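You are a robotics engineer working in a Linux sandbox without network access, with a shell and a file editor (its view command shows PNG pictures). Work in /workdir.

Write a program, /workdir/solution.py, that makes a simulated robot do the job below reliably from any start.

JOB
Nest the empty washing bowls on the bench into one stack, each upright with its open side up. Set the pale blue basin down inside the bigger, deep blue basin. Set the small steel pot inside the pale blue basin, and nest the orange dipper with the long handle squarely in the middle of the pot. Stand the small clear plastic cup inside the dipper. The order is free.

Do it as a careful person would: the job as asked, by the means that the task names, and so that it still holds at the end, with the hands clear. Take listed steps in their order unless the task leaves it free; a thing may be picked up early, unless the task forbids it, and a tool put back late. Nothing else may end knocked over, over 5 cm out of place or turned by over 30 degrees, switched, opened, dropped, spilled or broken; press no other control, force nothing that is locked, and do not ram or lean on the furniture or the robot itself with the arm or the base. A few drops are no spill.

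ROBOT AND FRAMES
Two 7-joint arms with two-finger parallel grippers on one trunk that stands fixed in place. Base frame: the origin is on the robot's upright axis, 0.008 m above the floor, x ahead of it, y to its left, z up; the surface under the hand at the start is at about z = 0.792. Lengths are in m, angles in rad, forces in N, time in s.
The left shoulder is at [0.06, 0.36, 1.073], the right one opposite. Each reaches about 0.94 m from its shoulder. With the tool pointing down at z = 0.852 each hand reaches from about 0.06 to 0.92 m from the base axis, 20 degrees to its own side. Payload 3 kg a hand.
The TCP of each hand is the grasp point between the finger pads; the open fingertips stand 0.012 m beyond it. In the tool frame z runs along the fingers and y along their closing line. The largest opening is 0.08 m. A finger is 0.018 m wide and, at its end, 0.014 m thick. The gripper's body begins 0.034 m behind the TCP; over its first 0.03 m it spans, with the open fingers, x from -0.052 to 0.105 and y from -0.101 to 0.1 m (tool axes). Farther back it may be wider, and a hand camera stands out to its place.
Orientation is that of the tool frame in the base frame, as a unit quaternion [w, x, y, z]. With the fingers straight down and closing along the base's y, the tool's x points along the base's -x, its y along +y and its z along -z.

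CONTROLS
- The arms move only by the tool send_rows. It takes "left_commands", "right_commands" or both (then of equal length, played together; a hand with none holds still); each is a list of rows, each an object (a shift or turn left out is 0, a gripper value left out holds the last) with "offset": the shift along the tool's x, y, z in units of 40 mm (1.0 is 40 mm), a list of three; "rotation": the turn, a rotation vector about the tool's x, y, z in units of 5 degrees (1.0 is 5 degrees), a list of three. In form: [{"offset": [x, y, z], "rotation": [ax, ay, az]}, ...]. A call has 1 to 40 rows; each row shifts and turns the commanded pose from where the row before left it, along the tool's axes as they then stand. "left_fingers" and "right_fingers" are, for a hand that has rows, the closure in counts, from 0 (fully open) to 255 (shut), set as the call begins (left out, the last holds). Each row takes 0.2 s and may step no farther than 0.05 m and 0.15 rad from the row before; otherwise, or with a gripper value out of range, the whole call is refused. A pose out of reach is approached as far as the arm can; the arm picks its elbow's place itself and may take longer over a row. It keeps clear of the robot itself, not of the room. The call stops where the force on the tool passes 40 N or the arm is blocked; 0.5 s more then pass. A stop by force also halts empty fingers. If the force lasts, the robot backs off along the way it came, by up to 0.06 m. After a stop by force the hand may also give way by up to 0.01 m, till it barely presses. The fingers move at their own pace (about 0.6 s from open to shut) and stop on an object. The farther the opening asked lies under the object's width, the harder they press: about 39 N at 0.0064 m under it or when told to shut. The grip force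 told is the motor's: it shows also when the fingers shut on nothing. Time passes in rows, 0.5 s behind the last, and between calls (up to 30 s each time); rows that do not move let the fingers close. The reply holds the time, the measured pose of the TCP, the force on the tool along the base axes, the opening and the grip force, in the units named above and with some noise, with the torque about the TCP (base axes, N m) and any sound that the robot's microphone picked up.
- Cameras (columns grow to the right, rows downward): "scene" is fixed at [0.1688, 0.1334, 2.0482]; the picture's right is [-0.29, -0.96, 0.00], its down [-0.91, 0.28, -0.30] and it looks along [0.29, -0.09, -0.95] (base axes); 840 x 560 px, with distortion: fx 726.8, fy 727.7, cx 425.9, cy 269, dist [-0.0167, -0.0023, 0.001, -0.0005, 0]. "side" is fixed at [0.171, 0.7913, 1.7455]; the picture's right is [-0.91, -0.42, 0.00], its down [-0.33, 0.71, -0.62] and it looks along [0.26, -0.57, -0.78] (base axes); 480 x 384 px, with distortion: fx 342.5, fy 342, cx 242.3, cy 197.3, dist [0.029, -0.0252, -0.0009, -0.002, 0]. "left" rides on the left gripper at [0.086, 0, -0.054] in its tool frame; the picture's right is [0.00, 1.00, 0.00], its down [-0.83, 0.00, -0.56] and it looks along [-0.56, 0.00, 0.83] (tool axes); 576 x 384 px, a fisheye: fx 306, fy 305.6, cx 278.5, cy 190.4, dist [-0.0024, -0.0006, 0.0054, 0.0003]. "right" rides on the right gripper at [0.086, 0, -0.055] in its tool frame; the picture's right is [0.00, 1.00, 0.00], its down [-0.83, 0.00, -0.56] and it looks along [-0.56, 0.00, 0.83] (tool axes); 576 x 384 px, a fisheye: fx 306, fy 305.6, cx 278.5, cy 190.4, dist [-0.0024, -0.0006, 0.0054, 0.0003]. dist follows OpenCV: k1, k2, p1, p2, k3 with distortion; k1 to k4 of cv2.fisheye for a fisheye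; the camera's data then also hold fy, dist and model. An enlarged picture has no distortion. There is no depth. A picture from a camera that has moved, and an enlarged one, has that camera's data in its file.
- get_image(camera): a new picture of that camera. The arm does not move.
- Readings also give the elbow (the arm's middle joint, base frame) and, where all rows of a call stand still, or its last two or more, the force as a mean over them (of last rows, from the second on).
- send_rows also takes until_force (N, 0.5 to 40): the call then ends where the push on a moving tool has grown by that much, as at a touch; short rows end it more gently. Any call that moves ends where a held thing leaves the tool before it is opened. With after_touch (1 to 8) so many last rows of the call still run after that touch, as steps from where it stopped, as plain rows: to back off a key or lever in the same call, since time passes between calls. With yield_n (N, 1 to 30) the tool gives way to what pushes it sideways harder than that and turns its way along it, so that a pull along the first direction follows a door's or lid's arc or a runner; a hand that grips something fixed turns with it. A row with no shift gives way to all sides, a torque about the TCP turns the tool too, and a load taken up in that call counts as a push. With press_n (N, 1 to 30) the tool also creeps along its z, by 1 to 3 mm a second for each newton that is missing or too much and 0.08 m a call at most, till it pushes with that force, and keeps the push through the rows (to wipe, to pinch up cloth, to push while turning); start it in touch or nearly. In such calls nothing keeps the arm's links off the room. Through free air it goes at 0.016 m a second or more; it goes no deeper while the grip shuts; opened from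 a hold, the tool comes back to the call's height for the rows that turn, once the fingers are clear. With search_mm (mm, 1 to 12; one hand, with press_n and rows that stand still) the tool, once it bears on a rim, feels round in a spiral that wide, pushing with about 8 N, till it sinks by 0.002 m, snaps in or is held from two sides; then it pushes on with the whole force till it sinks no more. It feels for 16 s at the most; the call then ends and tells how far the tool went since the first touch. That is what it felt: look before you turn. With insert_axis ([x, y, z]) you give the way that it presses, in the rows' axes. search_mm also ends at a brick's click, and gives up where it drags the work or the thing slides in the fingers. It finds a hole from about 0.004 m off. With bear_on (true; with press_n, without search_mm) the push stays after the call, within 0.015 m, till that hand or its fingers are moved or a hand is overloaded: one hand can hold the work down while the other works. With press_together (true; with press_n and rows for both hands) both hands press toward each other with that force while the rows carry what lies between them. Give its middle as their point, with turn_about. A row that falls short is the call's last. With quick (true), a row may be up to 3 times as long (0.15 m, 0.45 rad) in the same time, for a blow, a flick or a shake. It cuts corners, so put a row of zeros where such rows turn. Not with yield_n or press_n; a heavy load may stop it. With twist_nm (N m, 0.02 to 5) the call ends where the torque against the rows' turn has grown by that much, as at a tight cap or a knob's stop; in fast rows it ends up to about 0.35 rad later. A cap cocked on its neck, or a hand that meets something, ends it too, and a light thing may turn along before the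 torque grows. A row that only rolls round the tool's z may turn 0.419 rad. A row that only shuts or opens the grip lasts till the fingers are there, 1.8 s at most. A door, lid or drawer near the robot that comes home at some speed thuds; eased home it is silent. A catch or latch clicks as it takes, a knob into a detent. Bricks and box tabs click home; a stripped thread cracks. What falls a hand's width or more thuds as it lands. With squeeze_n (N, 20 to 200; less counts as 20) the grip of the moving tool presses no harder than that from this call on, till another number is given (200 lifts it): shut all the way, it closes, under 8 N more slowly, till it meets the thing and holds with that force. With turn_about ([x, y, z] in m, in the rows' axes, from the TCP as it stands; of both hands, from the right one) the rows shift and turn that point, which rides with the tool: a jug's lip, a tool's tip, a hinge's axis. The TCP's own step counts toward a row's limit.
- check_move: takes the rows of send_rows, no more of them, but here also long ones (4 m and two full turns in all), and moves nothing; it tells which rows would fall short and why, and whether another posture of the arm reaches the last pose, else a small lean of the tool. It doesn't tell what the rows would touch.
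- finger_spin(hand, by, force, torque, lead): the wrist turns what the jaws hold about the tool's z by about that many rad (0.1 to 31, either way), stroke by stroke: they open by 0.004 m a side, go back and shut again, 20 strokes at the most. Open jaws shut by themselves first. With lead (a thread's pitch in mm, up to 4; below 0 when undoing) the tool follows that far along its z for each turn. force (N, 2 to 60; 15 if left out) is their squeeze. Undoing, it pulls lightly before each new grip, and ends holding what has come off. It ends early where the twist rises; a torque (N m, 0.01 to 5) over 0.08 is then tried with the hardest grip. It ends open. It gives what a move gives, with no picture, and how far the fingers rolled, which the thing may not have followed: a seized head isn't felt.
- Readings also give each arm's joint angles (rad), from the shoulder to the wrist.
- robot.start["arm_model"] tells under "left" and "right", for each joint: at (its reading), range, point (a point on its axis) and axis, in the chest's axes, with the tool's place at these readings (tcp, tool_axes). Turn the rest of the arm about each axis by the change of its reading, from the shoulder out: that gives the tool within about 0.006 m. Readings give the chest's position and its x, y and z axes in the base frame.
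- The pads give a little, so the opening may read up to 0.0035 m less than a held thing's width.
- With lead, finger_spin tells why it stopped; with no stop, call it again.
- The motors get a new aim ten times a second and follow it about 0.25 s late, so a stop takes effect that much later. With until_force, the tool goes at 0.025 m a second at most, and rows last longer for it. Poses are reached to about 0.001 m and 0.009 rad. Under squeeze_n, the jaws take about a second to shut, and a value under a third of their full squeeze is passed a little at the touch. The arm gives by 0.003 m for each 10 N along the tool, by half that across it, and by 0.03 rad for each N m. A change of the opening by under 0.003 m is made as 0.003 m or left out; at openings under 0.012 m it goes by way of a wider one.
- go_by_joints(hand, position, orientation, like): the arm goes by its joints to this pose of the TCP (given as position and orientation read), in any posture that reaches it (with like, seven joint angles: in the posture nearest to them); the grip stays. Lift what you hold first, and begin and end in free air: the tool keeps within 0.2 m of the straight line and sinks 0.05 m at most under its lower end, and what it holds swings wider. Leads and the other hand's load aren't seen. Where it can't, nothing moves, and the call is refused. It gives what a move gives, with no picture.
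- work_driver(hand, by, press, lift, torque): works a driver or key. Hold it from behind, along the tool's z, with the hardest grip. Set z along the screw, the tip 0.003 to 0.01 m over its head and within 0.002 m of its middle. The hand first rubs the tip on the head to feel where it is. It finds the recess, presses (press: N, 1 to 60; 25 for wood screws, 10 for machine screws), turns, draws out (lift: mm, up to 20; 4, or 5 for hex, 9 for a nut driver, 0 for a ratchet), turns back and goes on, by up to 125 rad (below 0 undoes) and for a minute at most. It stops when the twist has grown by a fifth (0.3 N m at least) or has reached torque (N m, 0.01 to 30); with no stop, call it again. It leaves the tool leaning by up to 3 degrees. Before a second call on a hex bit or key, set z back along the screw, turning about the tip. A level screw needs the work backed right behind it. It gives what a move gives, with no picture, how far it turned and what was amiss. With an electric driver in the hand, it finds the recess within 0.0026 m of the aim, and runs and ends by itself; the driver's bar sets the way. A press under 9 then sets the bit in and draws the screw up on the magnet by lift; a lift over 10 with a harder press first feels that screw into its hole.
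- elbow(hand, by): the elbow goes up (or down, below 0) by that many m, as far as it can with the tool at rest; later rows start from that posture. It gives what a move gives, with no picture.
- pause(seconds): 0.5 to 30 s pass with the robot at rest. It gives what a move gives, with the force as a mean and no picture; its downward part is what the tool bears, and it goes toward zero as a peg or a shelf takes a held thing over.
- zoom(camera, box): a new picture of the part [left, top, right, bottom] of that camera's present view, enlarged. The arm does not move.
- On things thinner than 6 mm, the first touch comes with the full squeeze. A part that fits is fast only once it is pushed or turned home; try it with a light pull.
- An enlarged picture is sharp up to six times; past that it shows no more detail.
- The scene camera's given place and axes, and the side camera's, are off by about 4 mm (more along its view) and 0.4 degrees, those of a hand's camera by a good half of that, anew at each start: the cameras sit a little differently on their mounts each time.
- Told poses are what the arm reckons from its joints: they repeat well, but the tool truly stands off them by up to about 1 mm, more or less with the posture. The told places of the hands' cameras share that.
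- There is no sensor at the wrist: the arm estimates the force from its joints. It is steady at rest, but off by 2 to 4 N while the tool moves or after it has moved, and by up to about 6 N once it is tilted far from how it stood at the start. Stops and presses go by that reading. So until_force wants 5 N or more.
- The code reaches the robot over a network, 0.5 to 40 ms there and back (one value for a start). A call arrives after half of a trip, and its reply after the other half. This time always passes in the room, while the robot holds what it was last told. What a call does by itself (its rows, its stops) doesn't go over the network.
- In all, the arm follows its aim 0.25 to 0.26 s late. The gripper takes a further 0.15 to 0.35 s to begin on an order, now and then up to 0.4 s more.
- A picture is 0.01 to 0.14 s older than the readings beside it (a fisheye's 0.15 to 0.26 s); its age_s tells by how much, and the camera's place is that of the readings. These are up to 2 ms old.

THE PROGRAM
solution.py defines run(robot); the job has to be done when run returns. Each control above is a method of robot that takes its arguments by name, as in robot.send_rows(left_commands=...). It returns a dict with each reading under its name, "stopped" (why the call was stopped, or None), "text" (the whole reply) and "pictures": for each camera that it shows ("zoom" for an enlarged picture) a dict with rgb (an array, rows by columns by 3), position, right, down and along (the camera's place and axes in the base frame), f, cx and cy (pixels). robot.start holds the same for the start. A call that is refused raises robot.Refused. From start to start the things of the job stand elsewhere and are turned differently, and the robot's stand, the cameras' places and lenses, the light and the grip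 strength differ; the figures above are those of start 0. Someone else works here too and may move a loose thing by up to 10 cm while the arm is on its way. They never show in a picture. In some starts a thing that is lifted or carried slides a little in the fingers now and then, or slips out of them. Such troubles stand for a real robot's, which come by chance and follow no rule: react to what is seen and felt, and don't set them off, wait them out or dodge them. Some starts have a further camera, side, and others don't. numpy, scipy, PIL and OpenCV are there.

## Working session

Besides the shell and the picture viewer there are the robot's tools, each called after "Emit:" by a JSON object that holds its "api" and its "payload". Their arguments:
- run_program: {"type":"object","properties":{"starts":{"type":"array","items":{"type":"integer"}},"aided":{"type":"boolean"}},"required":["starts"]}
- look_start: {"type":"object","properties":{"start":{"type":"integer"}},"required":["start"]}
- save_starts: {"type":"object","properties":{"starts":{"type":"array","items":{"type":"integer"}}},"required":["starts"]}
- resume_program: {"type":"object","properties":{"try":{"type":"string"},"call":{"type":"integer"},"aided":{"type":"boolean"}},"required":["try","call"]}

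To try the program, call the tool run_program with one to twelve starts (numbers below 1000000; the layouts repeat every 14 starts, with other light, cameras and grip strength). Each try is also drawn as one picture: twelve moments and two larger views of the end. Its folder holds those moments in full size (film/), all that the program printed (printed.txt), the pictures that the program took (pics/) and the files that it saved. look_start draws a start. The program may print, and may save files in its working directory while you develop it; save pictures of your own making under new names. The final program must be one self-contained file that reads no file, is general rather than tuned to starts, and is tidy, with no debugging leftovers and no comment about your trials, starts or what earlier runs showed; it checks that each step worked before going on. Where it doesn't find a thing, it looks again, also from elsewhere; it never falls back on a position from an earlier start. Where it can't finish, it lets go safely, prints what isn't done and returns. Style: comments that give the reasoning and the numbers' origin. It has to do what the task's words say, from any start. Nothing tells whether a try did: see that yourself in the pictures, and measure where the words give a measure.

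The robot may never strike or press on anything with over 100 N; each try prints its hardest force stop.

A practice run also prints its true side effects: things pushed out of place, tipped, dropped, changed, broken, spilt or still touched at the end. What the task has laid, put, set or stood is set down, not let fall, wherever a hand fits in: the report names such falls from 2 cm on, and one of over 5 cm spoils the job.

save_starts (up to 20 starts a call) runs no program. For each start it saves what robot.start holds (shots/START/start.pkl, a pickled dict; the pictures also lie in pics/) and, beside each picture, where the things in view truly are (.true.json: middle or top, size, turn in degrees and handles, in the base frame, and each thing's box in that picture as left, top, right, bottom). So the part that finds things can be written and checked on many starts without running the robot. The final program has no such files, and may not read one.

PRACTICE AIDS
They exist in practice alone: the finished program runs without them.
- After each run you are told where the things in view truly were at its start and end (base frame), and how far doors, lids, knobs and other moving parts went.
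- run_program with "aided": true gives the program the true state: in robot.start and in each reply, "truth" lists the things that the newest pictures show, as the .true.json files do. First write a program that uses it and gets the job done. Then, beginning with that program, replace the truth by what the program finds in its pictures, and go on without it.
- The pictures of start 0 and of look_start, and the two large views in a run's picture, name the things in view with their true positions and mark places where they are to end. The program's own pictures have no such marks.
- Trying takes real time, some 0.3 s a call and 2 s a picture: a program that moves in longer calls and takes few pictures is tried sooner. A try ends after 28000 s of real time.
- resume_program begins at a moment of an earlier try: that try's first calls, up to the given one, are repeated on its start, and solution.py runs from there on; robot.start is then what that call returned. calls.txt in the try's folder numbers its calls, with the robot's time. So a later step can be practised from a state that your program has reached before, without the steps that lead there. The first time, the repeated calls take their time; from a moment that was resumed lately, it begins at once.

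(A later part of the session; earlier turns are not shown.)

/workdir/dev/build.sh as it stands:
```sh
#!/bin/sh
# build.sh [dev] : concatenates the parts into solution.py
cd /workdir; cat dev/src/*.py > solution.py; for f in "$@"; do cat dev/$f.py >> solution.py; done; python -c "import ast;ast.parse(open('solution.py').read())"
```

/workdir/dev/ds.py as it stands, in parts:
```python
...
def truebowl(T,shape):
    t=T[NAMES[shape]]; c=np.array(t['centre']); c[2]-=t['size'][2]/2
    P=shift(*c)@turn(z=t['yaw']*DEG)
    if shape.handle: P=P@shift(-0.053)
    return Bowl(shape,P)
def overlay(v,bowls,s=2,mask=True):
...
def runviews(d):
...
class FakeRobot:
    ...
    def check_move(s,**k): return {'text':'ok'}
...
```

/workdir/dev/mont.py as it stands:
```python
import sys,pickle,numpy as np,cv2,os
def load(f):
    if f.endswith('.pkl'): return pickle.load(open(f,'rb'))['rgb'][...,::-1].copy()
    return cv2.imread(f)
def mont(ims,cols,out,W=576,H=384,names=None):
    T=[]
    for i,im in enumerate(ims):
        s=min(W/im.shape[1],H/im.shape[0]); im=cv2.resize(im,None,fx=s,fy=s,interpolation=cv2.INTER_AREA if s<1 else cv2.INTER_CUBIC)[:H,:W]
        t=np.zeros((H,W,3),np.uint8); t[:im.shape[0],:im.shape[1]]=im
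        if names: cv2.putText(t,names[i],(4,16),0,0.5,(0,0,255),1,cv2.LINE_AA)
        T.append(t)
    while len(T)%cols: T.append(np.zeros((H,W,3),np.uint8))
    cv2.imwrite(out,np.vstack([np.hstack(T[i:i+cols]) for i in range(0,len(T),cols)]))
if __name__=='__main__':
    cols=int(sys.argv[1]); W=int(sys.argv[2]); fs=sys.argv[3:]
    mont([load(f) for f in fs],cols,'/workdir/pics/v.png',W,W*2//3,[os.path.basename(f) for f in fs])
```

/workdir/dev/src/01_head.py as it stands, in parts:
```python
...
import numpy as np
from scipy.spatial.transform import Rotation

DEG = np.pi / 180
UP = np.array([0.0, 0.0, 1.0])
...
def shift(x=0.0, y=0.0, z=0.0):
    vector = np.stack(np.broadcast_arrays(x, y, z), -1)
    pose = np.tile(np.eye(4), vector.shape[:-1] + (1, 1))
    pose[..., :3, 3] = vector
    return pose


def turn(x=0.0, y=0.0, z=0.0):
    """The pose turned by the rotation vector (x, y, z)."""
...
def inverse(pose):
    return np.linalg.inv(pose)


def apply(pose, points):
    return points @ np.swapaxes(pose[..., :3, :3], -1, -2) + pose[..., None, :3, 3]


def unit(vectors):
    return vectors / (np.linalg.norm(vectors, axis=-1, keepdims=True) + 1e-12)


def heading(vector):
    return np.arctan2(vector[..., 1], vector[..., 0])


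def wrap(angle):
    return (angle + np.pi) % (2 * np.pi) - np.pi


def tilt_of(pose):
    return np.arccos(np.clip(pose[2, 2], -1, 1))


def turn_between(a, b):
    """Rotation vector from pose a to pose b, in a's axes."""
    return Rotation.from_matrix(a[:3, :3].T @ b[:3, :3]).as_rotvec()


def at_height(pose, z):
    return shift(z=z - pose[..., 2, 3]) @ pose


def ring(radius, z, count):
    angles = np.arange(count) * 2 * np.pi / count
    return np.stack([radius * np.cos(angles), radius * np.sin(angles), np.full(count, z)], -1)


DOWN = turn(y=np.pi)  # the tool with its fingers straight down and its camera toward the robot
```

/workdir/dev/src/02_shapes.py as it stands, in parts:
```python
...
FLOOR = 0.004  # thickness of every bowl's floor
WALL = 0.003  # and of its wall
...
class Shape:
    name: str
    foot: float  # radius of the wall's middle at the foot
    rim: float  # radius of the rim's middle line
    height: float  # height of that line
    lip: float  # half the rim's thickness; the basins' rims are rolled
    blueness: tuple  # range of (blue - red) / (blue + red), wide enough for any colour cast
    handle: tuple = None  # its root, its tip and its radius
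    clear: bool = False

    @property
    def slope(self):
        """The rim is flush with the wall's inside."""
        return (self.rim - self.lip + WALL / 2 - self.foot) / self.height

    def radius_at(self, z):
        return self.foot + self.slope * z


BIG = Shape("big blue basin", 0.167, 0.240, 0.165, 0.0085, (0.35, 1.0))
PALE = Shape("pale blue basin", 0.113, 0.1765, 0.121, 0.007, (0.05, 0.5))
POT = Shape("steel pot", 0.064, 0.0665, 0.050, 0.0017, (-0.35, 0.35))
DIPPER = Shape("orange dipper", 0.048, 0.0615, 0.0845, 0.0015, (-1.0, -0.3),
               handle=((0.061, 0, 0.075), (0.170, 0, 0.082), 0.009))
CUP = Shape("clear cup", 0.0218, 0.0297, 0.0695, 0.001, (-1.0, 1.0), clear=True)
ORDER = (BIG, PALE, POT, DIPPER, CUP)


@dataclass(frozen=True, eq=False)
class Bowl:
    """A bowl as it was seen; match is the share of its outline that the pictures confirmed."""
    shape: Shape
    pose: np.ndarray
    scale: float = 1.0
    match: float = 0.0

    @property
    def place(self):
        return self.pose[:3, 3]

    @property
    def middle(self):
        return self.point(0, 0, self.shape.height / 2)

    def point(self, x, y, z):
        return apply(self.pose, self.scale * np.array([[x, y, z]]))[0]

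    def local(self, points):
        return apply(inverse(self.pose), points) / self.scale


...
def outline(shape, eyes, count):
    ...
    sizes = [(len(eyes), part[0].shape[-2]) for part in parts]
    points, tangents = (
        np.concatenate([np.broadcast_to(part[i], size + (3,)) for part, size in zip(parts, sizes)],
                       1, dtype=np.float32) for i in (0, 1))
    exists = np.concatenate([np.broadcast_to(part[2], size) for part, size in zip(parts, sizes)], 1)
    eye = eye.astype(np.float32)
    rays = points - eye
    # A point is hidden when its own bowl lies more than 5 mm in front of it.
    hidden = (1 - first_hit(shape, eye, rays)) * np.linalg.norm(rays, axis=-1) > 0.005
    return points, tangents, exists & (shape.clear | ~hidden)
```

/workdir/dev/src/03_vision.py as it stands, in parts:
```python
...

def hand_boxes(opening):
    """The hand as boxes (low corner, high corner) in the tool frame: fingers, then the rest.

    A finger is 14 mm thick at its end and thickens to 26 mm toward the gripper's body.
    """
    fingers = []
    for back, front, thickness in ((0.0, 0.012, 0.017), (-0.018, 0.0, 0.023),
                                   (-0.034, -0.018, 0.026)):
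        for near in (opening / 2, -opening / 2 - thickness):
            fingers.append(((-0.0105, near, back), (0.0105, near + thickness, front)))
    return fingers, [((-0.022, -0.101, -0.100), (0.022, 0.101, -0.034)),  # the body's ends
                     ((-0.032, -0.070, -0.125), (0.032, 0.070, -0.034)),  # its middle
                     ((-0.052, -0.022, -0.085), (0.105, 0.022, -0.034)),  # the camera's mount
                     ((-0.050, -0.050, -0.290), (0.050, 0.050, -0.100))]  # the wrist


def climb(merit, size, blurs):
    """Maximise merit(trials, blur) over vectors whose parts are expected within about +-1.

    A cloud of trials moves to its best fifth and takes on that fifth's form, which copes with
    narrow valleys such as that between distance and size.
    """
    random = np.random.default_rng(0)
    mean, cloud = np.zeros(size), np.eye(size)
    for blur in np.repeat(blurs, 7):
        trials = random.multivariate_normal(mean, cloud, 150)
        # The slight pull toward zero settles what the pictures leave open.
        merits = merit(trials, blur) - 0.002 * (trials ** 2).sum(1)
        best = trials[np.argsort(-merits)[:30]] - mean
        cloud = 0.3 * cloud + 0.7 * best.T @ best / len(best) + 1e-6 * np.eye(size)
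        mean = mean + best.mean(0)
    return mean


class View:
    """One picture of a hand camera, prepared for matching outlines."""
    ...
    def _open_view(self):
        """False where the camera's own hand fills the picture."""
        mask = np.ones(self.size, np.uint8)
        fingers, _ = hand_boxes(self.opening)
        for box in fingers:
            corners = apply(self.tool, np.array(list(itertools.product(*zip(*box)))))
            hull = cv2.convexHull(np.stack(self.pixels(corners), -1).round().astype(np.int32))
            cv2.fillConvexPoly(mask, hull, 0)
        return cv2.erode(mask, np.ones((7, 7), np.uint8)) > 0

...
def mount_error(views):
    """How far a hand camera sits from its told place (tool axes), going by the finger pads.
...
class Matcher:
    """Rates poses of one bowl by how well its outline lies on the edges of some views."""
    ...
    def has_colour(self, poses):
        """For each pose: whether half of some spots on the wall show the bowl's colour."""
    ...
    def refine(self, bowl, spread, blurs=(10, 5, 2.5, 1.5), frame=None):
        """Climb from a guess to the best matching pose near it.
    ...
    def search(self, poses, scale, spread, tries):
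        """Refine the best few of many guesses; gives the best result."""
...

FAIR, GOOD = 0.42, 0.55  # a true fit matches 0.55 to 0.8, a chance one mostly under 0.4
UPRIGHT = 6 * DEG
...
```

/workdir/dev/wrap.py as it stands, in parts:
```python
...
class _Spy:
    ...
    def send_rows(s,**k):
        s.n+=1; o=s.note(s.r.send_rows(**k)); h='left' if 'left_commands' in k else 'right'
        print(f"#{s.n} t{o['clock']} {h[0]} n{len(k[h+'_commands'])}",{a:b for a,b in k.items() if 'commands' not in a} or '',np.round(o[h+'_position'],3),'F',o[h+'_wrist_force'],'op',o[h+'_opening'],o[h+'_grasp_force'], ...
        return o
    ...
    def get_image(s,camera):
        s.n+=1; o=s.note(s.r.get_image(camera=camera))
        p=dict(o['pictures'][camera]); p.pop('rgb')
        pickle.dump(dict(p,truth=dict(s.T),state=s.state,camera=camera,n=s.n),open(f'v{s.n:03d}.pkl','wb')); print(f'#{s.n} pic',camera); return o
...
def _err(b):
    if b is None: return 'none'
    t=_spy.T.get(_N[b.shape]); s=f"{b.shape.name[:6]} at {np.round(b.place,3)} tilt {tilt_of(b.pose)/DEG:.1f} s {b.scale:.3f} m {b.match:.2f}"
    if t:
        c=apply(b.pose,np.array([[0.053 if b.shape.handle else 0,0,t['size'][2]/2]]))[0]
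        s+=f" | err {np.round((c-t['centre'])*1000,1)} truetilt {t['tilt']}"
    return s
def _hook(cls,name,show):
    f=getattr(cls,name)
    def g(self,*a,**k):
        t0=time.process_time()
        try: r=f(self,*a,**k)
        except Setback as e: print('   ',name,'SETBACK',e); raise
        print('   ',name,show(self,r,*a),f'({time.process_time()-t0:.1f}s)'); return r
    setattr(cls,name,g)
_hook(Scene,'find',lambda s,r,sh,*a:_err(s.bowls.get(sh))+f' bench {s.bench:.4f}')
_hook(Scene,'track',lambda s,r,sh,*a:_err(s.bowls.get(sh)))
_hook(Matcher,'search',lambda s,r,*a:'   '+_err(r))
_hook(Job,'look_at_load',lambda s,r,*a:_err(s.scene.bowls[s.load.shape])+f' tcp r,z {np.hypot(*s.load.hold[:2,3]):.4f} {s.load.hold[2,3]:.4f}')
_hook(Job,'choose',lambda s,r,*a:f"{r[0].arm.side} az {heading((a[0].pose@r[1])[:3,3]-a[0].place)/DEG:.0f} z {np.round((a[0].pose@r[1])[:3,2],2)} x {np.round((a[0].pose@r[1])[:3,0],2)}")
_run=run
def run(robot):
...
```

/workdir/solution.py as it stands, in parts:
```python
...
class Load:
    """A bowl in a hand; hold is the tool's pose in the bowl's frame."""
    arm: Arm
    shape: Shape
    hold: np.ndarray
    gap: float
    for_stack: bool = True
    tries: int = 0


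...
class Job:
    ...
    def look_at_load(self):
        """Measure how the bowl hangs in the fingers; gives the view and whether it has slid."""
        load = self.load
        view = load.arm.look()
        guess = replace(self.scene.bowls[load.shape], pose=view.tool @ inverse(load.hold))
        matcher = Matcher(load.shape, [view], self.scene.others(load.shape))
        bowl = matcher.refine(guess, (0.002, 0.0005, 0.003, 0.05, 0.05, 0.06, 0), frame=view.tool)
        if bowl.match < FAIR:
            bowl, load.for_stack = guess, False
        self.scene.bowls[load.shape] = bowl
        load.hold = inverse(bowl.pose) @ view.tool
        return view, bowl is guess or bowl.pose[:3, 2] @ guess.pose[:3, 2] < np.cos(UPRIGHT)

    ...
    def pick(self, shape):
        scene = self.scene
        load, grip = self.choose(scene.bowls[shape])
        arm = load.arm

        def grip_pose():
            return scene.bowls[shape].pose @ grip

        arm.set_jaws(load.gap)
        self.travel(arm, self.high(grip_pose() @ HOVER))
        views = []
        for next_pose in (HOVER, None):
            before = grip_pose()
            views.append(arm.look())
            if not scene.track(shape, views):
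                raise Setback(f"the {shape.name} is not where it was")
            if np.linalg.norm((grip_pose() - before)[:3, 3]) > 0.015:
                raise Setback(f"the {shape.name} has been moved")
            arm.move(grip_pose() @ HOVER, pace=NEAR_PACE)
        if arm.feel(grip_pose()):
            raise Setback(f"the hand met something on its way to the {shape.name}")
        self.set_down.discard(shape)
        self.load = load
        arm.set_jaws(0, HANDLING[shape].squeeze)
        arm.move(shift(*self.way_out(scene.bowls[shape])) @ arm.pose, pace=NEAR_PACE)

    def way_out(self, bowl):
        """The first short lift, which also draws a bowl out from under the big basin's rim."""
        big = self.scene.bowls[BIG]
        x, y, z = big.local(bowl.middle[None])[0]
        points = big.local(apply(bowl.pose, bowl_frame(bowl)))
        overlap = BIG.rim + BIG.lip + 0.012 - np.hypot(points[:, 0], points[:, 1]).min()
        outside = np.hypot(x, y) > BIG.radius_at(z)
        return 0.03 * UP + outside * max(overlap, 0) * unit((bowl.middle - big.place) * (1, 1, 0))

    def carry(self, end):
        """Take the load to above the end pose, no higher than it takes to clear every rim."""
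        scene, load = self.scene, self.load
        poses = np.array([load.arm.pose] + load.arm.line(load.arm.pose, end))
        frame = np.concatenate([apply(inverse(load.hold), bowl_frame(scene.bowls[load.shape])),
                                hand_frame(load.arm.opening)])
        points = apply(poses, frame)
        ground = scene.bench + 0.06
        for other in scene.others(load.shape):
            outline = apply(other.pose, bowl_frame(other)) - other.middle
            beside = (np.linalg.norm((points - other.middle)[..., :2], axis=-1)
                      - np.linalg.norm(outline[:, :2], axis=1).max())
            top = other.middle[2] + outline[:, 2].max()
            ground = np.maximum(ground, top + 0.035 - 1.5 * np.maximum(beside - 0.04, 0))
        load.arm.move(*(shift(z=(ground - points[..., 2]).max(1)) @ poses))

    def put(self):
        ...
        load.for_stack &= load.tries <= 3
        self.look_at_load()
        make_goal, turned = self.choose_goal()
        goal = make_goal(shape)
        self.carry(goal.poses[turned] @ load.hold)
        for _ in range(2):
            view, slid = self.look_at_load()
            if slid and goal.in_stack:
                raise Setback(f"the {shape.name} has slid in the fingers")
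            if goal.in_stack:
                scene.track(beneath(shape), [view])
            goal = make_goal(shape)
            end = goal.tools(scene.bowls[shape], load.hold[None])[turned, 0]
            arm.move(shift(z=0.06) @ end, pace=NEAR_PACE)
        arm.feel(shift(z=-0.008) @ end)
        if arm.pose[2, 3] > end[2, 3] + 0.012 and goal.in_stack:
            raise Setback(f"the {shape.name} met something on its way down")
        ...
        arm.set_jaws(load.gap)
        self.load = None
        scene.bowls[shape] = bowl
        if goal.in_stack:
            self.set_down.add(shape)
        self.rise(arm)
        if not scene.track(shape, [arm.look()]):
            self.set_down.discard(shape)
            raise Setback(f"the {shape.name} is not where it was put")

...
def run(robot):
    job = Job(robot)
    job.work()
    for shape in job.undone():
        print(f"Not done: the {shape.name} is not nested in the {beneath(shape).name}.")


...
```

```bash
cd /workdir && python - <<'EOF'
import json,glob,collections
S=collections.defaultdict(set)
for f in glob.glob('shots/*/pics/*scene.true.json'):
    d=json.load(open(f)); d=d if isinstance(d,list) else d.get('things',d)
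    for t in d: S[t['name']].add((t['size'][0],t['size'][2]))
for k,v in S.items(): print(k,sorted(v)[0],sorted(v)[-1])
EOF
for r in 012_start3 012_start4; do grep -E "pale b|big bl" runs/$r/log.txt | grep -v search | cut -c1-150 | sed -n 1,11p; done
```

```text
    find big bl at [0.525 0.368 0.793] tilt 0.0 s 0.999 m 0.79 | err [-1.4 -1.   2.5] truetilt 0 bench 0.7925 (0.8s)
    find pale b at [ 0.649 -0.142  0.792] tilt 0.0 s 0.993 m 0.74 | err [-0.9 -0.6  1.4] truetilt 0 bench 0.7922 (0.9s)
    track pale b at [ 0.647 -0.14   0.794] tilt 0.0 s 0.993 m 0.67 | err [-3.1  0.9  3.5] truetilt 0 (0.1s)
    track pale b at [ 0.647 -0.14   0.793] tilt 0.0 s 0.996 m 0.70 | err [-2.6  0.7  2.5] truetilt 0 (0.2s)
    look_at_load pale b at [ 0.642 -0.14   0.825] tilt 2.6 s 0.996 m 0.56 | err [13.2 -6.4  3.5] truetilt 2 tcp r,z 0.1631 0.1046 (0.2s)
    look_at_load pale b at [0.525 0.37  0.992] tilt 0.6 s 0.996 m 0.53 | err [13.5 -5.4  4.7] truetilt 5 tcp r,z 0.1623 0.1028 (0.2s)
    track big bl at [0.525 0.368 0.793] tilt 0.0 s 0.999 m 0.79 | err [-1.4 -1.   2.5] truetilt 0 (0.3s)
    look_at_load pale b at [0.523 0.379 0.891] tilt 15.6 s 0.996 m 0.55 | err [ 8.  -2.3  9.3] truetilt 14 tcp r,z 0.1594 0.0958 (0.2s)
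    track big bl at [0.525 0.368 0.793] tilt 0.0 s 0.999 m 0.79 | err [-1.4 -1.   2.5] truetilt 0 (0.3s)
    track pale b at [0.515 0.367 0.788] tilt 0.0 s 0.996 m 0.52 | err [ 7.5  0.3 -6.5] truetilt 0 (0.3s)
    find big bl at [0.524 0.368 0.791] tilt 0.0 s 0.999 m 0.75 | err [-1.9 -1.   1. ] truetilt 0 bench 0.7919 (0.7s)
    find big bl at [0.597 0.254 0.796] tilt 0.0 s 0.999 m 0.76 | err [-0.3 -2.   4.2] truetilt 0 bench 0.7962 (0.8s)
    find pale b at [ 0.596 -0.214  0.798] tilt 0.0 s 0.987 m 0.79 | err [-0.6  0.5  5.1] truetilt 0 bench 0.7969 (0.7s)
    track pale b at [ 0.596 -0.214  0.796] tilt 0.0 s 0.987 m 0.71 | err [-1.4  0.9  3.4] truetilt 0 (0.1s)
    track pale b at [ 0.597 -0.214  0.794] tilt 0.0 s 0.991 m 0.72 | err [-0.4  0.6  1.5] truetilt 0 (0.3s)
    look_at_load pale b at [ 0.591 -0.225  0.827] tilt 2.8 s 0.991 m 0.63 | err [-2.2  2.4  4. ] truetilt 2 tcp r,z 0.1584 0.1013 (0.2s)
    look_at_load pale b at [0.599 0.252 0.997] tilt 0.4 s 0.991 m 0.71 | err [-1.6 -1.3  3.8] truetilt 1 tcp r,z 0.1583 0.1015 (0.2s)
    track big bl at [0.598 0.254 0.792] tilt 0.0 s 0.999 m 0.60 | err [ 0.9 -1.6 -0. ] truetilt 0 (0.1s)
    look_at_load pale b at [0.592 0.251 0.891] tilt 14.4 s 0.991 m 0.63 | err [-1.5 -1.   5.2] truetilt 14 tcp r,z 0.1577 0.1014 (0.2s)
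    track big bl at [0.601 0.247 0.791] tilt 0.0 s 0.999 m 0.51 | err [ 4.4 -8.8 -1.5] truetilt 0 (0.3s)
    track pale b at [0.606 0.249 0.797] tilt 0.0 s 0.991 m 0.68 | err [ 0.4 -2.9  0.9] truetilt 0 (0.1s)
    track pale b at [0.606 0.249 0.8  ] tilt 0.0 s 0.991 m 0.63 | err [-0.1 -2.6  3.2] truetilt 0 (0.1s)Traceback (most recent call last):
  File "<stdin>", line 5, in <module>
KeyError: 'size'
```

```bash
cd /workdir && python - <<'EOF'
import json,glob,collections
S=collections.defaultdict(set)
for f in glob.glob('shots/*/pics/*scene.true.json'):
    d=json.load(open(f)); d=d if isinstance(d,list) else d.get('things',d)
    for t in d:
        if 'size' in t: S[t['name']].add((t['size'][0],t['size'][2]))
for k,v in S.items(): print(k,sorted(v)[0],sorted(v)[-1])
EOF
cd dev; cat > t11.py <<'EOF'
from ds import *
V=runviews('012_start3'); print(V.ns)
ims=[]
for n in V.ns[6:10]:
    v=V[n]; T=v.truth
    ims.append(overlay(v,[truebowl(T,BIG)],1,False))
mont(ims,2,'/workdir/pics/v.png')
EOF
python t11.py
```

```text
pale blue basin (0.371, 0.131) (0.371, 0.131)
big blue basin (0.505, 0.178) (0.505, 0.178)
steel pot (0.138, 0.052) (0.138, 0.052)
orange water dipper (0.235, 0.092) (0.235, 0.092)
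clear dosing cup (0.062, 0.07) (0.062, 0.07)
green spout cap (0.021, 0.012) (0.021, 0.012)
body wash bottle (0.067, 0.172) (0.071, 0.184)
conditioner bottle (0.072, 0.184) (0.078, 0.2)
toilet roll (0.11, 0.096) (0.11, 0.096)
cream cleaner (0.077, 0.197) (0.085, 0.219)
washing-up liquid (0.078, 0.225) (0.078, 0.225)
[3, 5, 8, 10, 15, 17, 22, 25, 27, 34, 38, 40, 47, 49, 52, 54, 59, 61, 66, 69, 71, 76, 80, 82, 87, 90, 92, 97, 101, 103, 108, 111, 113, 118]
```

View /workdir/pics/v.png

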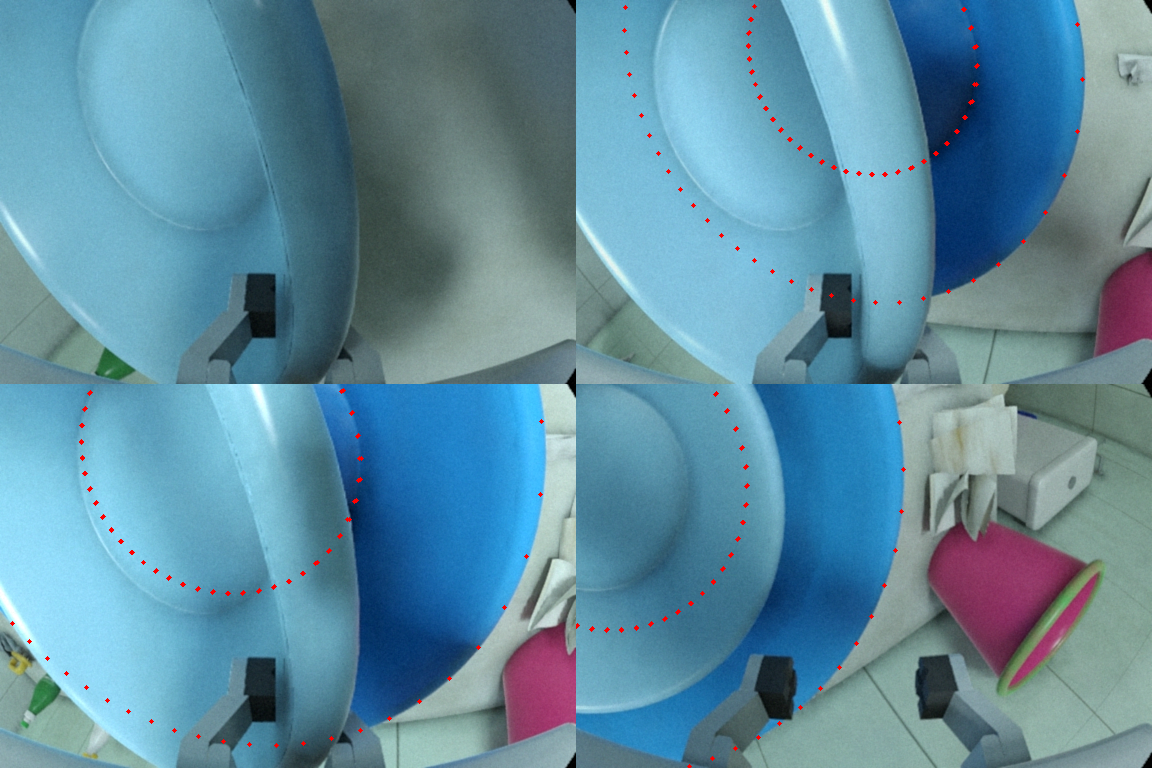

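```bash
cd /workdir && cp -r dev/src dev/src_v1 && cd dev/src && python - <<'EOF'
import re
p='01_head.py'; s=open(p).read()
s=s.replace("from scipy.spatial.transform import Rotation","from scipy.spatial import ConvexHull\nfrom scipy.spatial.transform import Rotation")
s=s.replace('''def wrap(angle):''','''def level(vector):
    return vector * (1, 1, 0)


def length(vector):
    return np.linalg.norm(vector, axis=-1)


def wrap(angle):''')
open(p,'w').write(s)

p='02_shapes.py'; s=open(p).read()
s=s.replace('''    @property
    def middle(self):
        return self.point(0, 0, self.shape.height / 2)

    def point(self, x, y, z):
        return apply(self.pose, self.scale * np.array([[x, y, z]]))[0]

    def local(self, points):
        return apply(inverse(self.pose), points) / self.scale
''','''    @property
    def middle(self):
        return self.place + self.pose[:3, 2] * self.scale * self.shape.height / 2

    def local(self, points):
        return apply(inverse(self.pose), points) / self.scale

    def skin(self, count=72):
        """Points on the outside, count to a ring, in the bowl's own frame."""
        shape = self.shape
        heights = np.linspace(0, shape.height, count // 12, endpoint=False)
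        points = [ring(shape.radius_at(z) + WALL / 2, z, count) for z in heights]
        points.append(ring(shape.rim + shape.lip, shape.height, count))
        if shape.handle:
            root, tip, radius = shape.handle
            points += [middle + ring(radius, 0, 4)[:, ::-1]
                       for middle in np.linspace(root, tip, count // 4)]
        return self.scale * np.concatenate(points)

    def distance(self, points):
        """From each point to the nearest of wall, floor, rim and handle."""
        shape, local = self.shape, self.local(points)
        radius, z = np.hypot(local[..., 0], local[..., 1]), local[..., 2]
        nearest = np.clip((z + (radius - shape.foot) * shape.slope) / (1 + shape.slope ** 2),
                          0, shape.height)
        distances = [np.hypot(radius - shape.radius_at(nearest), z - nearest) - WALL / 2,
                     np.hypot(np.maximum(radius - shape.foot, 0), z - FLOOR / 2) - FLOOR / 2,
                     np.hypot(radius - shape.rim, z - shape.height) - 1.5 * shape.lip]
        if shape.handle:
            root, tip, thickness = shape.handle
            along = np.subtract(tip, root)
            share = np.clip((local - root) @ along / (along @ along), 0, 1)
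            distances.append(length(local - root - share[..., None] * along) - thickness)
        return self.scale * np.min(distances, axis=0)

    def height_under(self, points):
        """For an upright bowl: the height of its inside under each point, 0 beside the bowl."""
        shape = self.shape
        radius = length(level(points - self.place)) / self.scale
        inside = np.clip((radius - shape.foot) / shape.slope, FLOOR, shape.height + shape.lip)
        return (radius < shape.rim + shape.lip) * (self.place[2] + self.scale * inside)
''')
s=s.replace("np.linalg.norm(rays, axis=-1)","length(rays)")
open(p,'w').write(s)

p='03_vision.py'; s=open(p).read()
a=s.index("def hand_boxes"); b=s.index("def climb")
s=s[:a]+'''def block(xs, ys, zs):
    return np.array(list(itertools.product(xs, ys, zs)))


def finger_blocks(opening):
    """The fingers' corners in the tool frame. From 14 mm at the end they thicken to 26 mm."""
    wedge, base = (block((-0.01, 0.01), (0, 0.026), zs)
                   for zs in ((-0.022, 0.012), (-0.034, -0.022)))
    wedge[(wedge[:, 1] > 0) & (wedge[:, 2] > 0), 1] = 0.014
    return [(part + (0, opening / 2, 0)) * (1, side, 1)
            for part in (wedge, base) for side in (-1, 1)]


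'''+s[b:]
s=s.replace('''        fingers, _ = hand_boxes(self.opening)
        for box in fingers:
            corners = apply(self.tool, np.array(list(itertools.product(*zip(*box)))))
            hull = cv2.convexHull(np.stack(self.pixels(corners), -1).round().astype(np.int32))
            cv2.fillConvexPoly(mask, hull, 0)
        return cv2.erode(mask, np.ones((7, 7), np.uint8)) > 0''','''        for corners in finger_blocks(self.opening):
            pixels = np.stack(self.pixels(apply(self.tool, corners)), -1)
            cv2.fillConvexPoly(mask, cv2.convexHull(pixels.round().astype(np.int32)), 0)
        return cv2.erode(mask, np.ones((9, 9), np.uint8)) > 0''')
a=s.index("FAIR, GOOD =")
s=s[:a]+'''# A bowl in full sight matches 0.55 to 0.8 and a chance fit mostly under 0.4. Past a load that
# hides most of it, a bowl still matches 0.3.
POOR, FAIR, GOOD = 0.28, 0.42, 0.55
UPRIGHT = 5 * DEG
FREE_SPREAD = np.array([0.006, 0.006, 0.005, 0.1, 0.1, 0.1, 0])


def standing_spread(shape, z, size=0.0):
    return np.array([0.006, 0.006, z, 0, 0, 0.06 if shape.handle else 0, size])


class Scene:
    """What is known of the bench and the bowls."""

    def __init__(self):
        self.bench = 0.80  # a guess from the robot's description; the first views measure it
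        self.bowls = {}
        self.first_seen = {}
        self.last_seen = {}  # of the bowls whose place is not known now

    def others(self, shape):
        return [bowl for bowl in self.bowls.values() if bowl.shape is not shape]

    def lose(self, shape):
        if shape in self.bowls:
            self.last_seen[shape] = self.bowls.pop(shape)

    def _accept(self, bowl):
        self.bowls[bowl.shape] = bowl
        if bowl.shape not in self.first_seen:
            self.first_seen[bowl.shape] = bowl
            self.bench = np.median([seen.place[2] for seen in self.first_seen.values()])

    def support(self, shape, x, y):
        """The height on which a bowl stands at (x, y): the bench and the floors beneath it."""
        floors = [np.hypot(x - bowl.place[0], y - bowl.place[1]) < bowl.scale * bowl.shape.foot
                  for bowl in self.bowls.values() if bowl.shape.rim > shape.rim]
        return self.bench + FLOOR * np.sum(floors, axis=0)

    def _search_standing(self, matcher, low, high):
        """The best fit of a bowl that stands anywhere between two corners."""
        shape, known = matcher.shape, self.first_seen.get(matcher.shape)
        x, y = np.mgrid[low[0]:high[0]:0.008, low[1]:high[1]:0.008].reshape(2, -1)
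        poses = shift(x, y, self.support(shape, x, y))
        if shape.handle:
            poses = poses[matcher.has_colour(poses), None] @ turn(z=np.arange(0, 360, 6) * DEG)
        spread = standing_spread(shape, 0.003) if known else standing_spread(shape, 0.008, 0.03)
        return matcher.search(poses.reshape(-1, 4, 4), known.scale if known else 1.0, spread, 3)

    def _landings(self, bowl, scatter, on_others, count=100000):
        """Random poses in which a bowl may have come to rest, on the bench or on other bowls."""
        random = np.random.default_rng(0)
        middle = bowl.scale * bowl.shape.height / 2
        skin = bowl.skin(24)
        # On level ground it lies on a face of its hull; against a wall it may lean any way.
        downs = unit(random.normal(size=(count, 3)))
        lying = slice(count // 3 if on_others else count)
        faces = ConvexHull(skin - middle * UP).equations
        downs[lying] = faces[np.argmax(downs[lying] @ faces[:, :3].T / -faces[:, 3], 1), :3]
        poses = (shift(*random.normal(bowl.middle[:2], scatter, (count, 2)).T)
                 @ turn(z=random.uniform(0, 2 * np.pi, count))
                 @ turn(y=np.arccos(np.clip(-downs[:, 2], -1, 1))) @ turn(z=-heading(downs))
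                 @ shift(z=-middle))
        points = apply(poses, skin)
        lifts = self.bench - points[..., 2].min(1)
        if not on_others:
            return shift(z=lifts) @ poses
        raised = lifts
        for other in self.others(bowl.shape):
            raised = np.maximum(raised, (other.height_under(points) - points[..., 2]).max(1))
        return (shift(z=raised) @ poses)[raised > lifts]

    def find(self, shape, views):
        """Search the bench within the arms' reach for a standing bowl; gives whether it is found."""
        matcher = Matcher(shape, views, self.others(shape))
        bowl = self._search_standing(matcher, (0.2, -0.95), (0.95, 0.95))
        if bowl.match > GOOD:
            self._accept(bowl)
        elif bowl.match > POOR and shape not in self.first_seen:
            self.last_seen[shape] = bowl  # worth a closer look
        return bowl.match > GOOD

    def find_fallen(self, shape, views):
        """Search all poses, in ever wider circles round where the bowl was last seen."""
        last, matcher = self.last_seen[shape], Matcher(shape, views, self.others(shape))
        best = replace(last, match=0.0)
        for scatter in (0.04, 0.09, 0.2):
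            for on_others in (False, True):
                bowl = matcher.search(self._landings(last, scatter, on_others), last.scale,
                                      FREE_SPREAD, 6)
                best = bowl if bowl.match > best.match else best
            if best.match > GOOD:
                break
        if best.match > FAIR:
            self._accept(self._fit(matcher, best))
        return best.match > FAIR

    @staticmethod
    def _fit(matcher, guess):
        """The best pose near a guess. A bowl counts as upright unless a tilt fits clearly better."""
        free = matcher.refine(guess, FREE_SPREAD)
        start = guess if tilt_of(guess.pose) < UPRIGHT else free
        if tilt_of(start.pose) > 2 * UPRIGHT:
            return free
        start = replace(start, pose=shift(*start.place) @ turn(z=heading(start.pose[:3, 0])))
        upright = matcher.refine(start, standing_spread(guess.shape, 0.003))
        return free if tilt_of(free.pose) > UPRIGHT and free.match > upright.match + 0.02 else upright

    def track(self, shape, views, least=FAIR):
        """Measure a resting bowl again; gives whether the views showed it with the least match."""
        before = self.bowls[shape]
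        matcher = Matcher(shape, views, self.others(shape))
        bowl = self._fit(matcher, before)
        if bowl.match < GOOD:  # someone may have moved it, by up to 0.1 m
            found = self._search_standing(matcher, before.place - 0.12, before.place + 0.12)
            bowl = found if found.match > bowl.match + 0.12 else bowl
        # A poor sight of it tells that it is still there, but is no better a measurement.
        moved = length(bowl.middle - before.middle) > 0.012
        if bowl.match > (least if moved else max(least, min(GOOD, before.match - 0.1))):
            self.bowls[shape] = bowl
        return bowl.match > least


'''
open(p,'w').write(s)
EOF
cat > 04_arm.py <<'EOF'
# ---------------------------------------------------------------------------------------------
# Moving
# ---------------------------------------------------------------------------------------------

# Lengths of a 0.2 s row. Even a blind hit at the near pace stays far under 100 N.
FREE_PACE, NEAR_PACE, TOUCH_PACE = 0.035, 0.014, 0.004
TOUCH = 6  # N; the arm's estimate of the force wanders by up to 4 N while it moves
WIDE_OPEN = 0.08


class Setback(Exception):
    """A step did not go as planned, so the state of the work has to be looked at again."""


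class Arm:
    """One arm with its gripper and its camera."""

    def __init__(self, robot, side):
        self.robot, self.side = robot, side
        start = robot.start
        self.shoulder = np.add(start["chest position"],
                               np.dot(start["arm_model"][side]["point"][0], start["chest axes"]))
        self.outward = np.sign(self.shoulder[1])
        self.mount_error = np.zeros(3)
        self._read(start)

    def _read(self, reply):
        w, x, y, z = reply[self.side + "_orientation"]
        self.pose = (shift(*reply[self.side + "_position"])
                     @ turn(*Rotation.from_quat([x, y, z, w]).as_rotvec()))
        self.opening = reply[self.side + "_opening"]

    def _to_shoulder(self, poses):
        return apply(inverse(poses), self.shoulder[None])[..., 0, :]

    def _twist(self, poses):
        """The last joint's angle from mid-range; the hand is mounted 45 degrees off it."""
        return wrap(heading(self._to_shoulder(poses)) + self.outward * 45 * DEG)

    def wrist(self, poses):
        """By the arm's model it lies 0.207 m behind the TCP and 0.088 m toward the shoulder."""
        offsets = 0.088 * unit(level(self._to_shoulder(poses))) - 0.207 * UP
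        return apply(poses, offsets[..., None, :])[..., 0, :]

    def strain(self, poses):
        """A cost that is about 0 for easy poses and infinite for those out of reach.

        The straight arm spans 0.72 m to the wrist, and the last joint turns 164 degrees either way.
        """
        span, twist = length(self.wrist(poses) - self.shoulder), self._twist(poses)
        cost = (np.maximum(np.abs(span - 0.5) - 0.12, 0) / 0.06) ** 2 + (twist / (130 * DEG)) ** 4
        return np.where((span < 0.712) & (np.abs(twist) < 150 * DEG), cost, np.inf)

    def line(self, start, end, pace=FREE_PACE, turn_pace=0.14):
        """Poses along a straight line; the hand turns the way round that its last joint allows."""
        whole = end[:3, :3] @ start[:3, :3].T
        yaw = np.arctan2(whole[1, 0] - whole[0, 1], whole[0, 0] + whole[1, 1])
        if abs(yaw) > 20 * DEG:
            before, after = (self._twist(pose) + heading(pose[:3, 3] - self.shoulder)
                             for pose in (start, end))
            yaw = after - before + wrap(yaw - (after - before))
        lean = turn_between(turn(z=yaw) @ start, end)
        count = 1 + int(max(length((end - start)[:3, 3]) / pace,
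                            (abs(yaw) + length(lean)) / turn_pace))
        shares = np.arange(1, count + 1) / count
        poses = turn(z=yaw * shares) @ start @ turn(*np.outer(lean, shares))
        poses[:, :3, 3] = start[:3, 3] + np.outer(shares, (end - start)[:3, 3])
        return list(poses)

    def _rows(self, waypoints, pace, turn_pace):
        poses = [self.pose]
        for waypoint in waypoints:
            poses += self.line(poses[-1], waypoint, pace, turn_pace)
        return [{"offset": ((inverse(a) @ b)[:3, 3] / 0.04).tolist(),
                 "rotation": (turn_between(a, b) / (5 * DEG)).tolist()}
                for a, b in zip(poses, poses[1:])]

    def _send(self, rows, **options):
        """Play rows, 40 to a call; gives the reason if the robot stopped them."""
        for first in range(0, len(rows), 40):
            reply = self.robot.send_rows(**{self.side + "_commands": rows[first:first + 40]},
                                         **options)
            self._read(reply)
            if reply["stopped"]:
                return reply["stopped"]
        return None

    def reaches(self, *waypoints):
        rows = self._rows(waypoints, 0.3, 1.0)
        try:
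            reply = self.robot.check_move(**{self.side + "_commands": rows})
        except self.robot.Refused:
            return False
        return "fall short" not in reply["text"]

    def move(self, *waypoints, pace=FREE_PACE):
        # A picture is up to 0.26 s old; after two still rows it shows the hand at rest.
        stopped = self._send(self._rows(waypoints, pace, min(0.14, 10 * pace)) + [{}] * 2)
        if stopped or length((self.pose - waypoints[-1])[:3, 3]) > 0.012:
            raise Setback(f"the {self.side} hand did not arrive: {stopped or 'it fell short'}")

    def feel(self, pose):
        """Move slowly; gives whether a touch ended the move."""
        stopped = self._send(self._rows([pose], TOUCH_PACE, 0.04), until_force=TOUCH)
        if stopped and "as was asked" not in stopped:
            raise Setback(f"the {self.side} hand was stopped: {stopped}")
        return bool(stopped)

    @property
    def holds_something(self):
        """For shut jaws: empty they read 0, on the thinnest wall nearly 3 mm."""
        return self.opening > 0.001

    def set_jaws(self, opening, squeeze=200):
        # Four still rows and the call's last 0.5 s cover the gripper's delay and its stroke.
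        self._send([{}] * 4, squeeze_n=squeeze,
                   **{self.side + "_fingers": round(255 * (1 - opening / WIDE_OPEN))})

    def look(self):
        picture = self.robot.get_image(camera=self.side)["pictures"][self.side]
        return View(picture, self.pose, self.opening, self.mount_error)


EOF
cat > 05_plan.py <<'EOF'
# ---------------------------------------------------------------------------------------------
# Planning
# ---------------------------------------------------------------------------------------------

@dataclass(frozen=True)
class Handling:
    """How a bowl is taken and set into the one beneath it."""
    depth: float  # of the grip under the rim
    gap: float  # opening of the jaws on the bench
    stack_gap: float  # and in the stack, where the bowl beneath leaves no room for more
    squeeze: float  # N; 200 is the full grip, 20 the lightest
    offsets: tuple  # how far it may end from the middle of the bowl beneath, least and most
    tip: float = 0.0  # it is lowered with the pinched side raised, to make room for the hand
    aside: float = 0.0  # and this far off the middle, away from the hand


# The dipper's handle reaches 0.02 m farther than the pale basin's wall allows at its height, so
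# the dipper can stand squarely in the pot only if the pot stands off the basin's middle.
POT_OFFSET = 0.027

HANDLING = {
    PALE: Handling(0.014, 0.044, 0.044, 200, (0, 0.045), tip=15 * DEG, aside=-0.012),
    POT: Handling(0.015, 0.030, 0.030, 200, (0.019, 0.050), tip=4 * DEG),
    DIPPER: Handling(0.015, 0.030, 0.026, 200, (0, 0.008)),
    CUP: Handling(0.004, WIDE_OPEN, 0.066, 20, (0, 0.028)),
}

# The hand does not fit between the two basins' walls. So once the pale basin rests on its far
# foot edge, the hand rolls inward round the rim as it lowers the near side: (tip, aside, roll).
LOWERING = ((8 * DEG, 0.0, 24 * DEG), (5 * DEG, 0.004, 35 * DEG), (3 * DEG, 0.006, 43 * DEG),
            (1 * DEG, 0.008, 53 * DEG))

TRAVEL = 0.28  # over the bench: above every rim and bottle, with the wrist under the wall shelf
HOVER = shift(z=-0.05)  # back from a grip, where the fingertips are some 2 cm clear of the rim
YAWS = turn(z=np.arange(0, 360, 15) * DEG)
NEST, STAND, LAY = "nest", "stand", "lay"

HAND_BLOCKS = [block((-0.022, 0.022), (-0.101, 0.101), (-0.100, -0.034)),  # the body's ends
               block((-0.032, 0.032), (-0.070, 0.070), (-0.125, -0.034)),  # its middle
               block((-0.052, 0.105), (-0.022, 0.022), (-0.085, -0.034)),  # the camera's mount
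               block((-0.050, 0.050), (-0.050, 0.050), (-0.290, -0.100))]  # the wrist


def hand_points(opening):
    """Points every 5 mm along the hand's edges, which join corners that differ in one index bit."""
    edges = [(corners[i], corners[i | bit]) for corners in finger_blocks(opening) + HAND_BLOCKS
             for i in range(8) for bit in (1, 2, 4) if not i & bit]
    return np.concatenate([np.linspace(a, b, 2 + int(length(b - a) / 0.005)) for a, b in edges])


def room(poses, points, bowls, bench=-np.inf):
    """For each pose of some points: their least distance to the bowls and the bench."""
    # Many of the planner's choices share a pose, since the bowls are round.
    distinct, index = np.unique(poses.reshape(-1, 16).round(5) + 0.0, axis=0, return_inverse=True)
    least = []
    for first in range(0, len(distinct), 100):
        placed = apply(distinct[first:first + 100].reshape(-1, 4, 4), points)
        gaps = [placed[..., 2] - bench] + [bowl.distance(placed) for bowl in bowls]
        least.append(np.min(gaps, axis=(0, 2)))
    return np.concatenate(least)[index].reshape(poses.shape[:-2])


def tightness(gaps, least=0.003):
    """A cost for passing things closely; under 3 mm the cameras' error could mean a touch."""
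    return np.where(gaps > least, (np.maximum(0.02 - gaps, 0) / 0.008) ** 2, np.inf)


def cheapest(costs):
    """Indices of a few finite costs to try in turn: the best ones, then ever less alike ones."""
    order = np.argsort(costs, axis=None)[:np.isfinite(costs).sum()]
    return [np.unravel_index(order[rank], costs.shape)
            for rank in 2 ** np.arange(12) - 1 if rank < len(order)]


@dataclass(frozen=True, eq=False)
class Grips:
    """Ways to take a bowl, as tool poses in its frame."""
    picks: np.ndarray  # while the jaws shut
    holds: np.ndarray  # once it hangs in them
    costs: np.ndarray


def combinations_of(*degrees):
    return (np.ravel(values) * DEG for values in np.meshgrid(*degrees))


def on_wall(bowl, around, z):
    """Frames on a bowl's wall, with x pointing out of it and z up along it."""
    return (turn(z=around) @ shift(bowl.scale * bowl.shape.radius_at(z), 0, bowl.scale * z)
            @ turn(y=np.arctan(bowl.shape.slope)))


def pinches(bowl):
    """Grips on the wall, with one finger inside and one outside.

    Pitching the hand about its closing line lengthens the reach or gets at a fallen bowl. Rolling
    it inward gets it past a neighbour; the bowl then swings into line as it is lifted.
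    """
    around, side, pitch, roll = combinations_of(range(0, 360, 15), (-90, 90), range(-45, 46, 15),
                                                (0, 12, 24))
    wall = on_wall(bowl, around, bowl.shape.height - HANDLING[bowl.shape].depth)
    jaws = turn(z=side) @ DOWN @ turn(y=pitch)
    return Grips(wall @ turn(y=-roll) @ jaws, wall @ jaws, (np.abs(pitch) + 2 * roll) / (8 * DEG))


def clasps(bowl):
    """Grips on the outside of the cup, which is the one bowl that fits between the jaws.

    They go across whichever end is nearer to the hand. Where a neighbour leaves no room for that,
    a lying cup can also be taken from its floor to its rim.
    """
    around, pitch = combinations_of(range(0, 360, 15), range(-180, 180, 10))
    half = bowl.scale * bowl.shape.height / 2
    z = half + (half - HANDLING[bowl.shape].depth) * np.clip(2 * np.cos(pitch), -1, 1)
    across = (turn(z=around) @ shift(z=z - 0.004 * np.sin(2 * np.abs(pitch))) @ DOWN @ turn(y=pitch)
              @ shift(z=-0.004 * np.abs(np.sin(pitch))))
    around, side = combinations_of(range(0, 360, 15), (-90, 90))
    along = on_wall(bowl, around, half) @ shift(-0.008) @ turn(y=-90 * DEG) @ turn(z=side)
    grips = np.concatenate([across, along])
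    return Grips(grips, grips, np.append(np.abs(pitch) / (8 * DEG), np.full(len(along), 25)))


def tipped(bowl, holds, tip, aside, roll=0.0):
    """Tool poses, in the frame of the bowl's goal, that hold it tipped onto its far foot edge."""
    tcp = np.moveaxis(holds[..., :3, 3], -1, 0)
    toward_hand = turn(z=heading(holds[..., :3, 3]))
    foot = bowl.scale * bowl.shape.foot
    tipping = toward_hand @ shift(-aside - foot) @ turn(y=-tip) @ shift(foot) @ inverse(toward_hand)
    rolling = shift(*tcp) @ toward_hand @ turn(y=-roll) @ inverse(toward_hand) @ shift(*-tcp)
    return tipping @ rolling @ holds


class Planner:
    """Rates grips and places by how much room they leave and how easily an arm gets there.

    A bowl's aim is to NEST in the stack or, for a change of grip, to STAND or LAY on the bench.
    """

    def __init__(self, scene, arms):
        self.scene, self.arms = scene, arms

    def high(self, poses):
        return at_height(poses, self.scene.bench + TRAVEL)

    def nearest_arm(self, place):
        return min(self.arms, key=lambda arm: length(arm.shoulder - place))

    def goals(self, bowl, aim):
        """Poses for a bowl to end in, which differ only in how it is turned."""
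        if aim == NEST:
            return self._stack_goals(bowl.shape)
        turns = YAWS if aim == STAND else (YAWS[:, None] @ turn(y=90 * DEG) @ YAWS)
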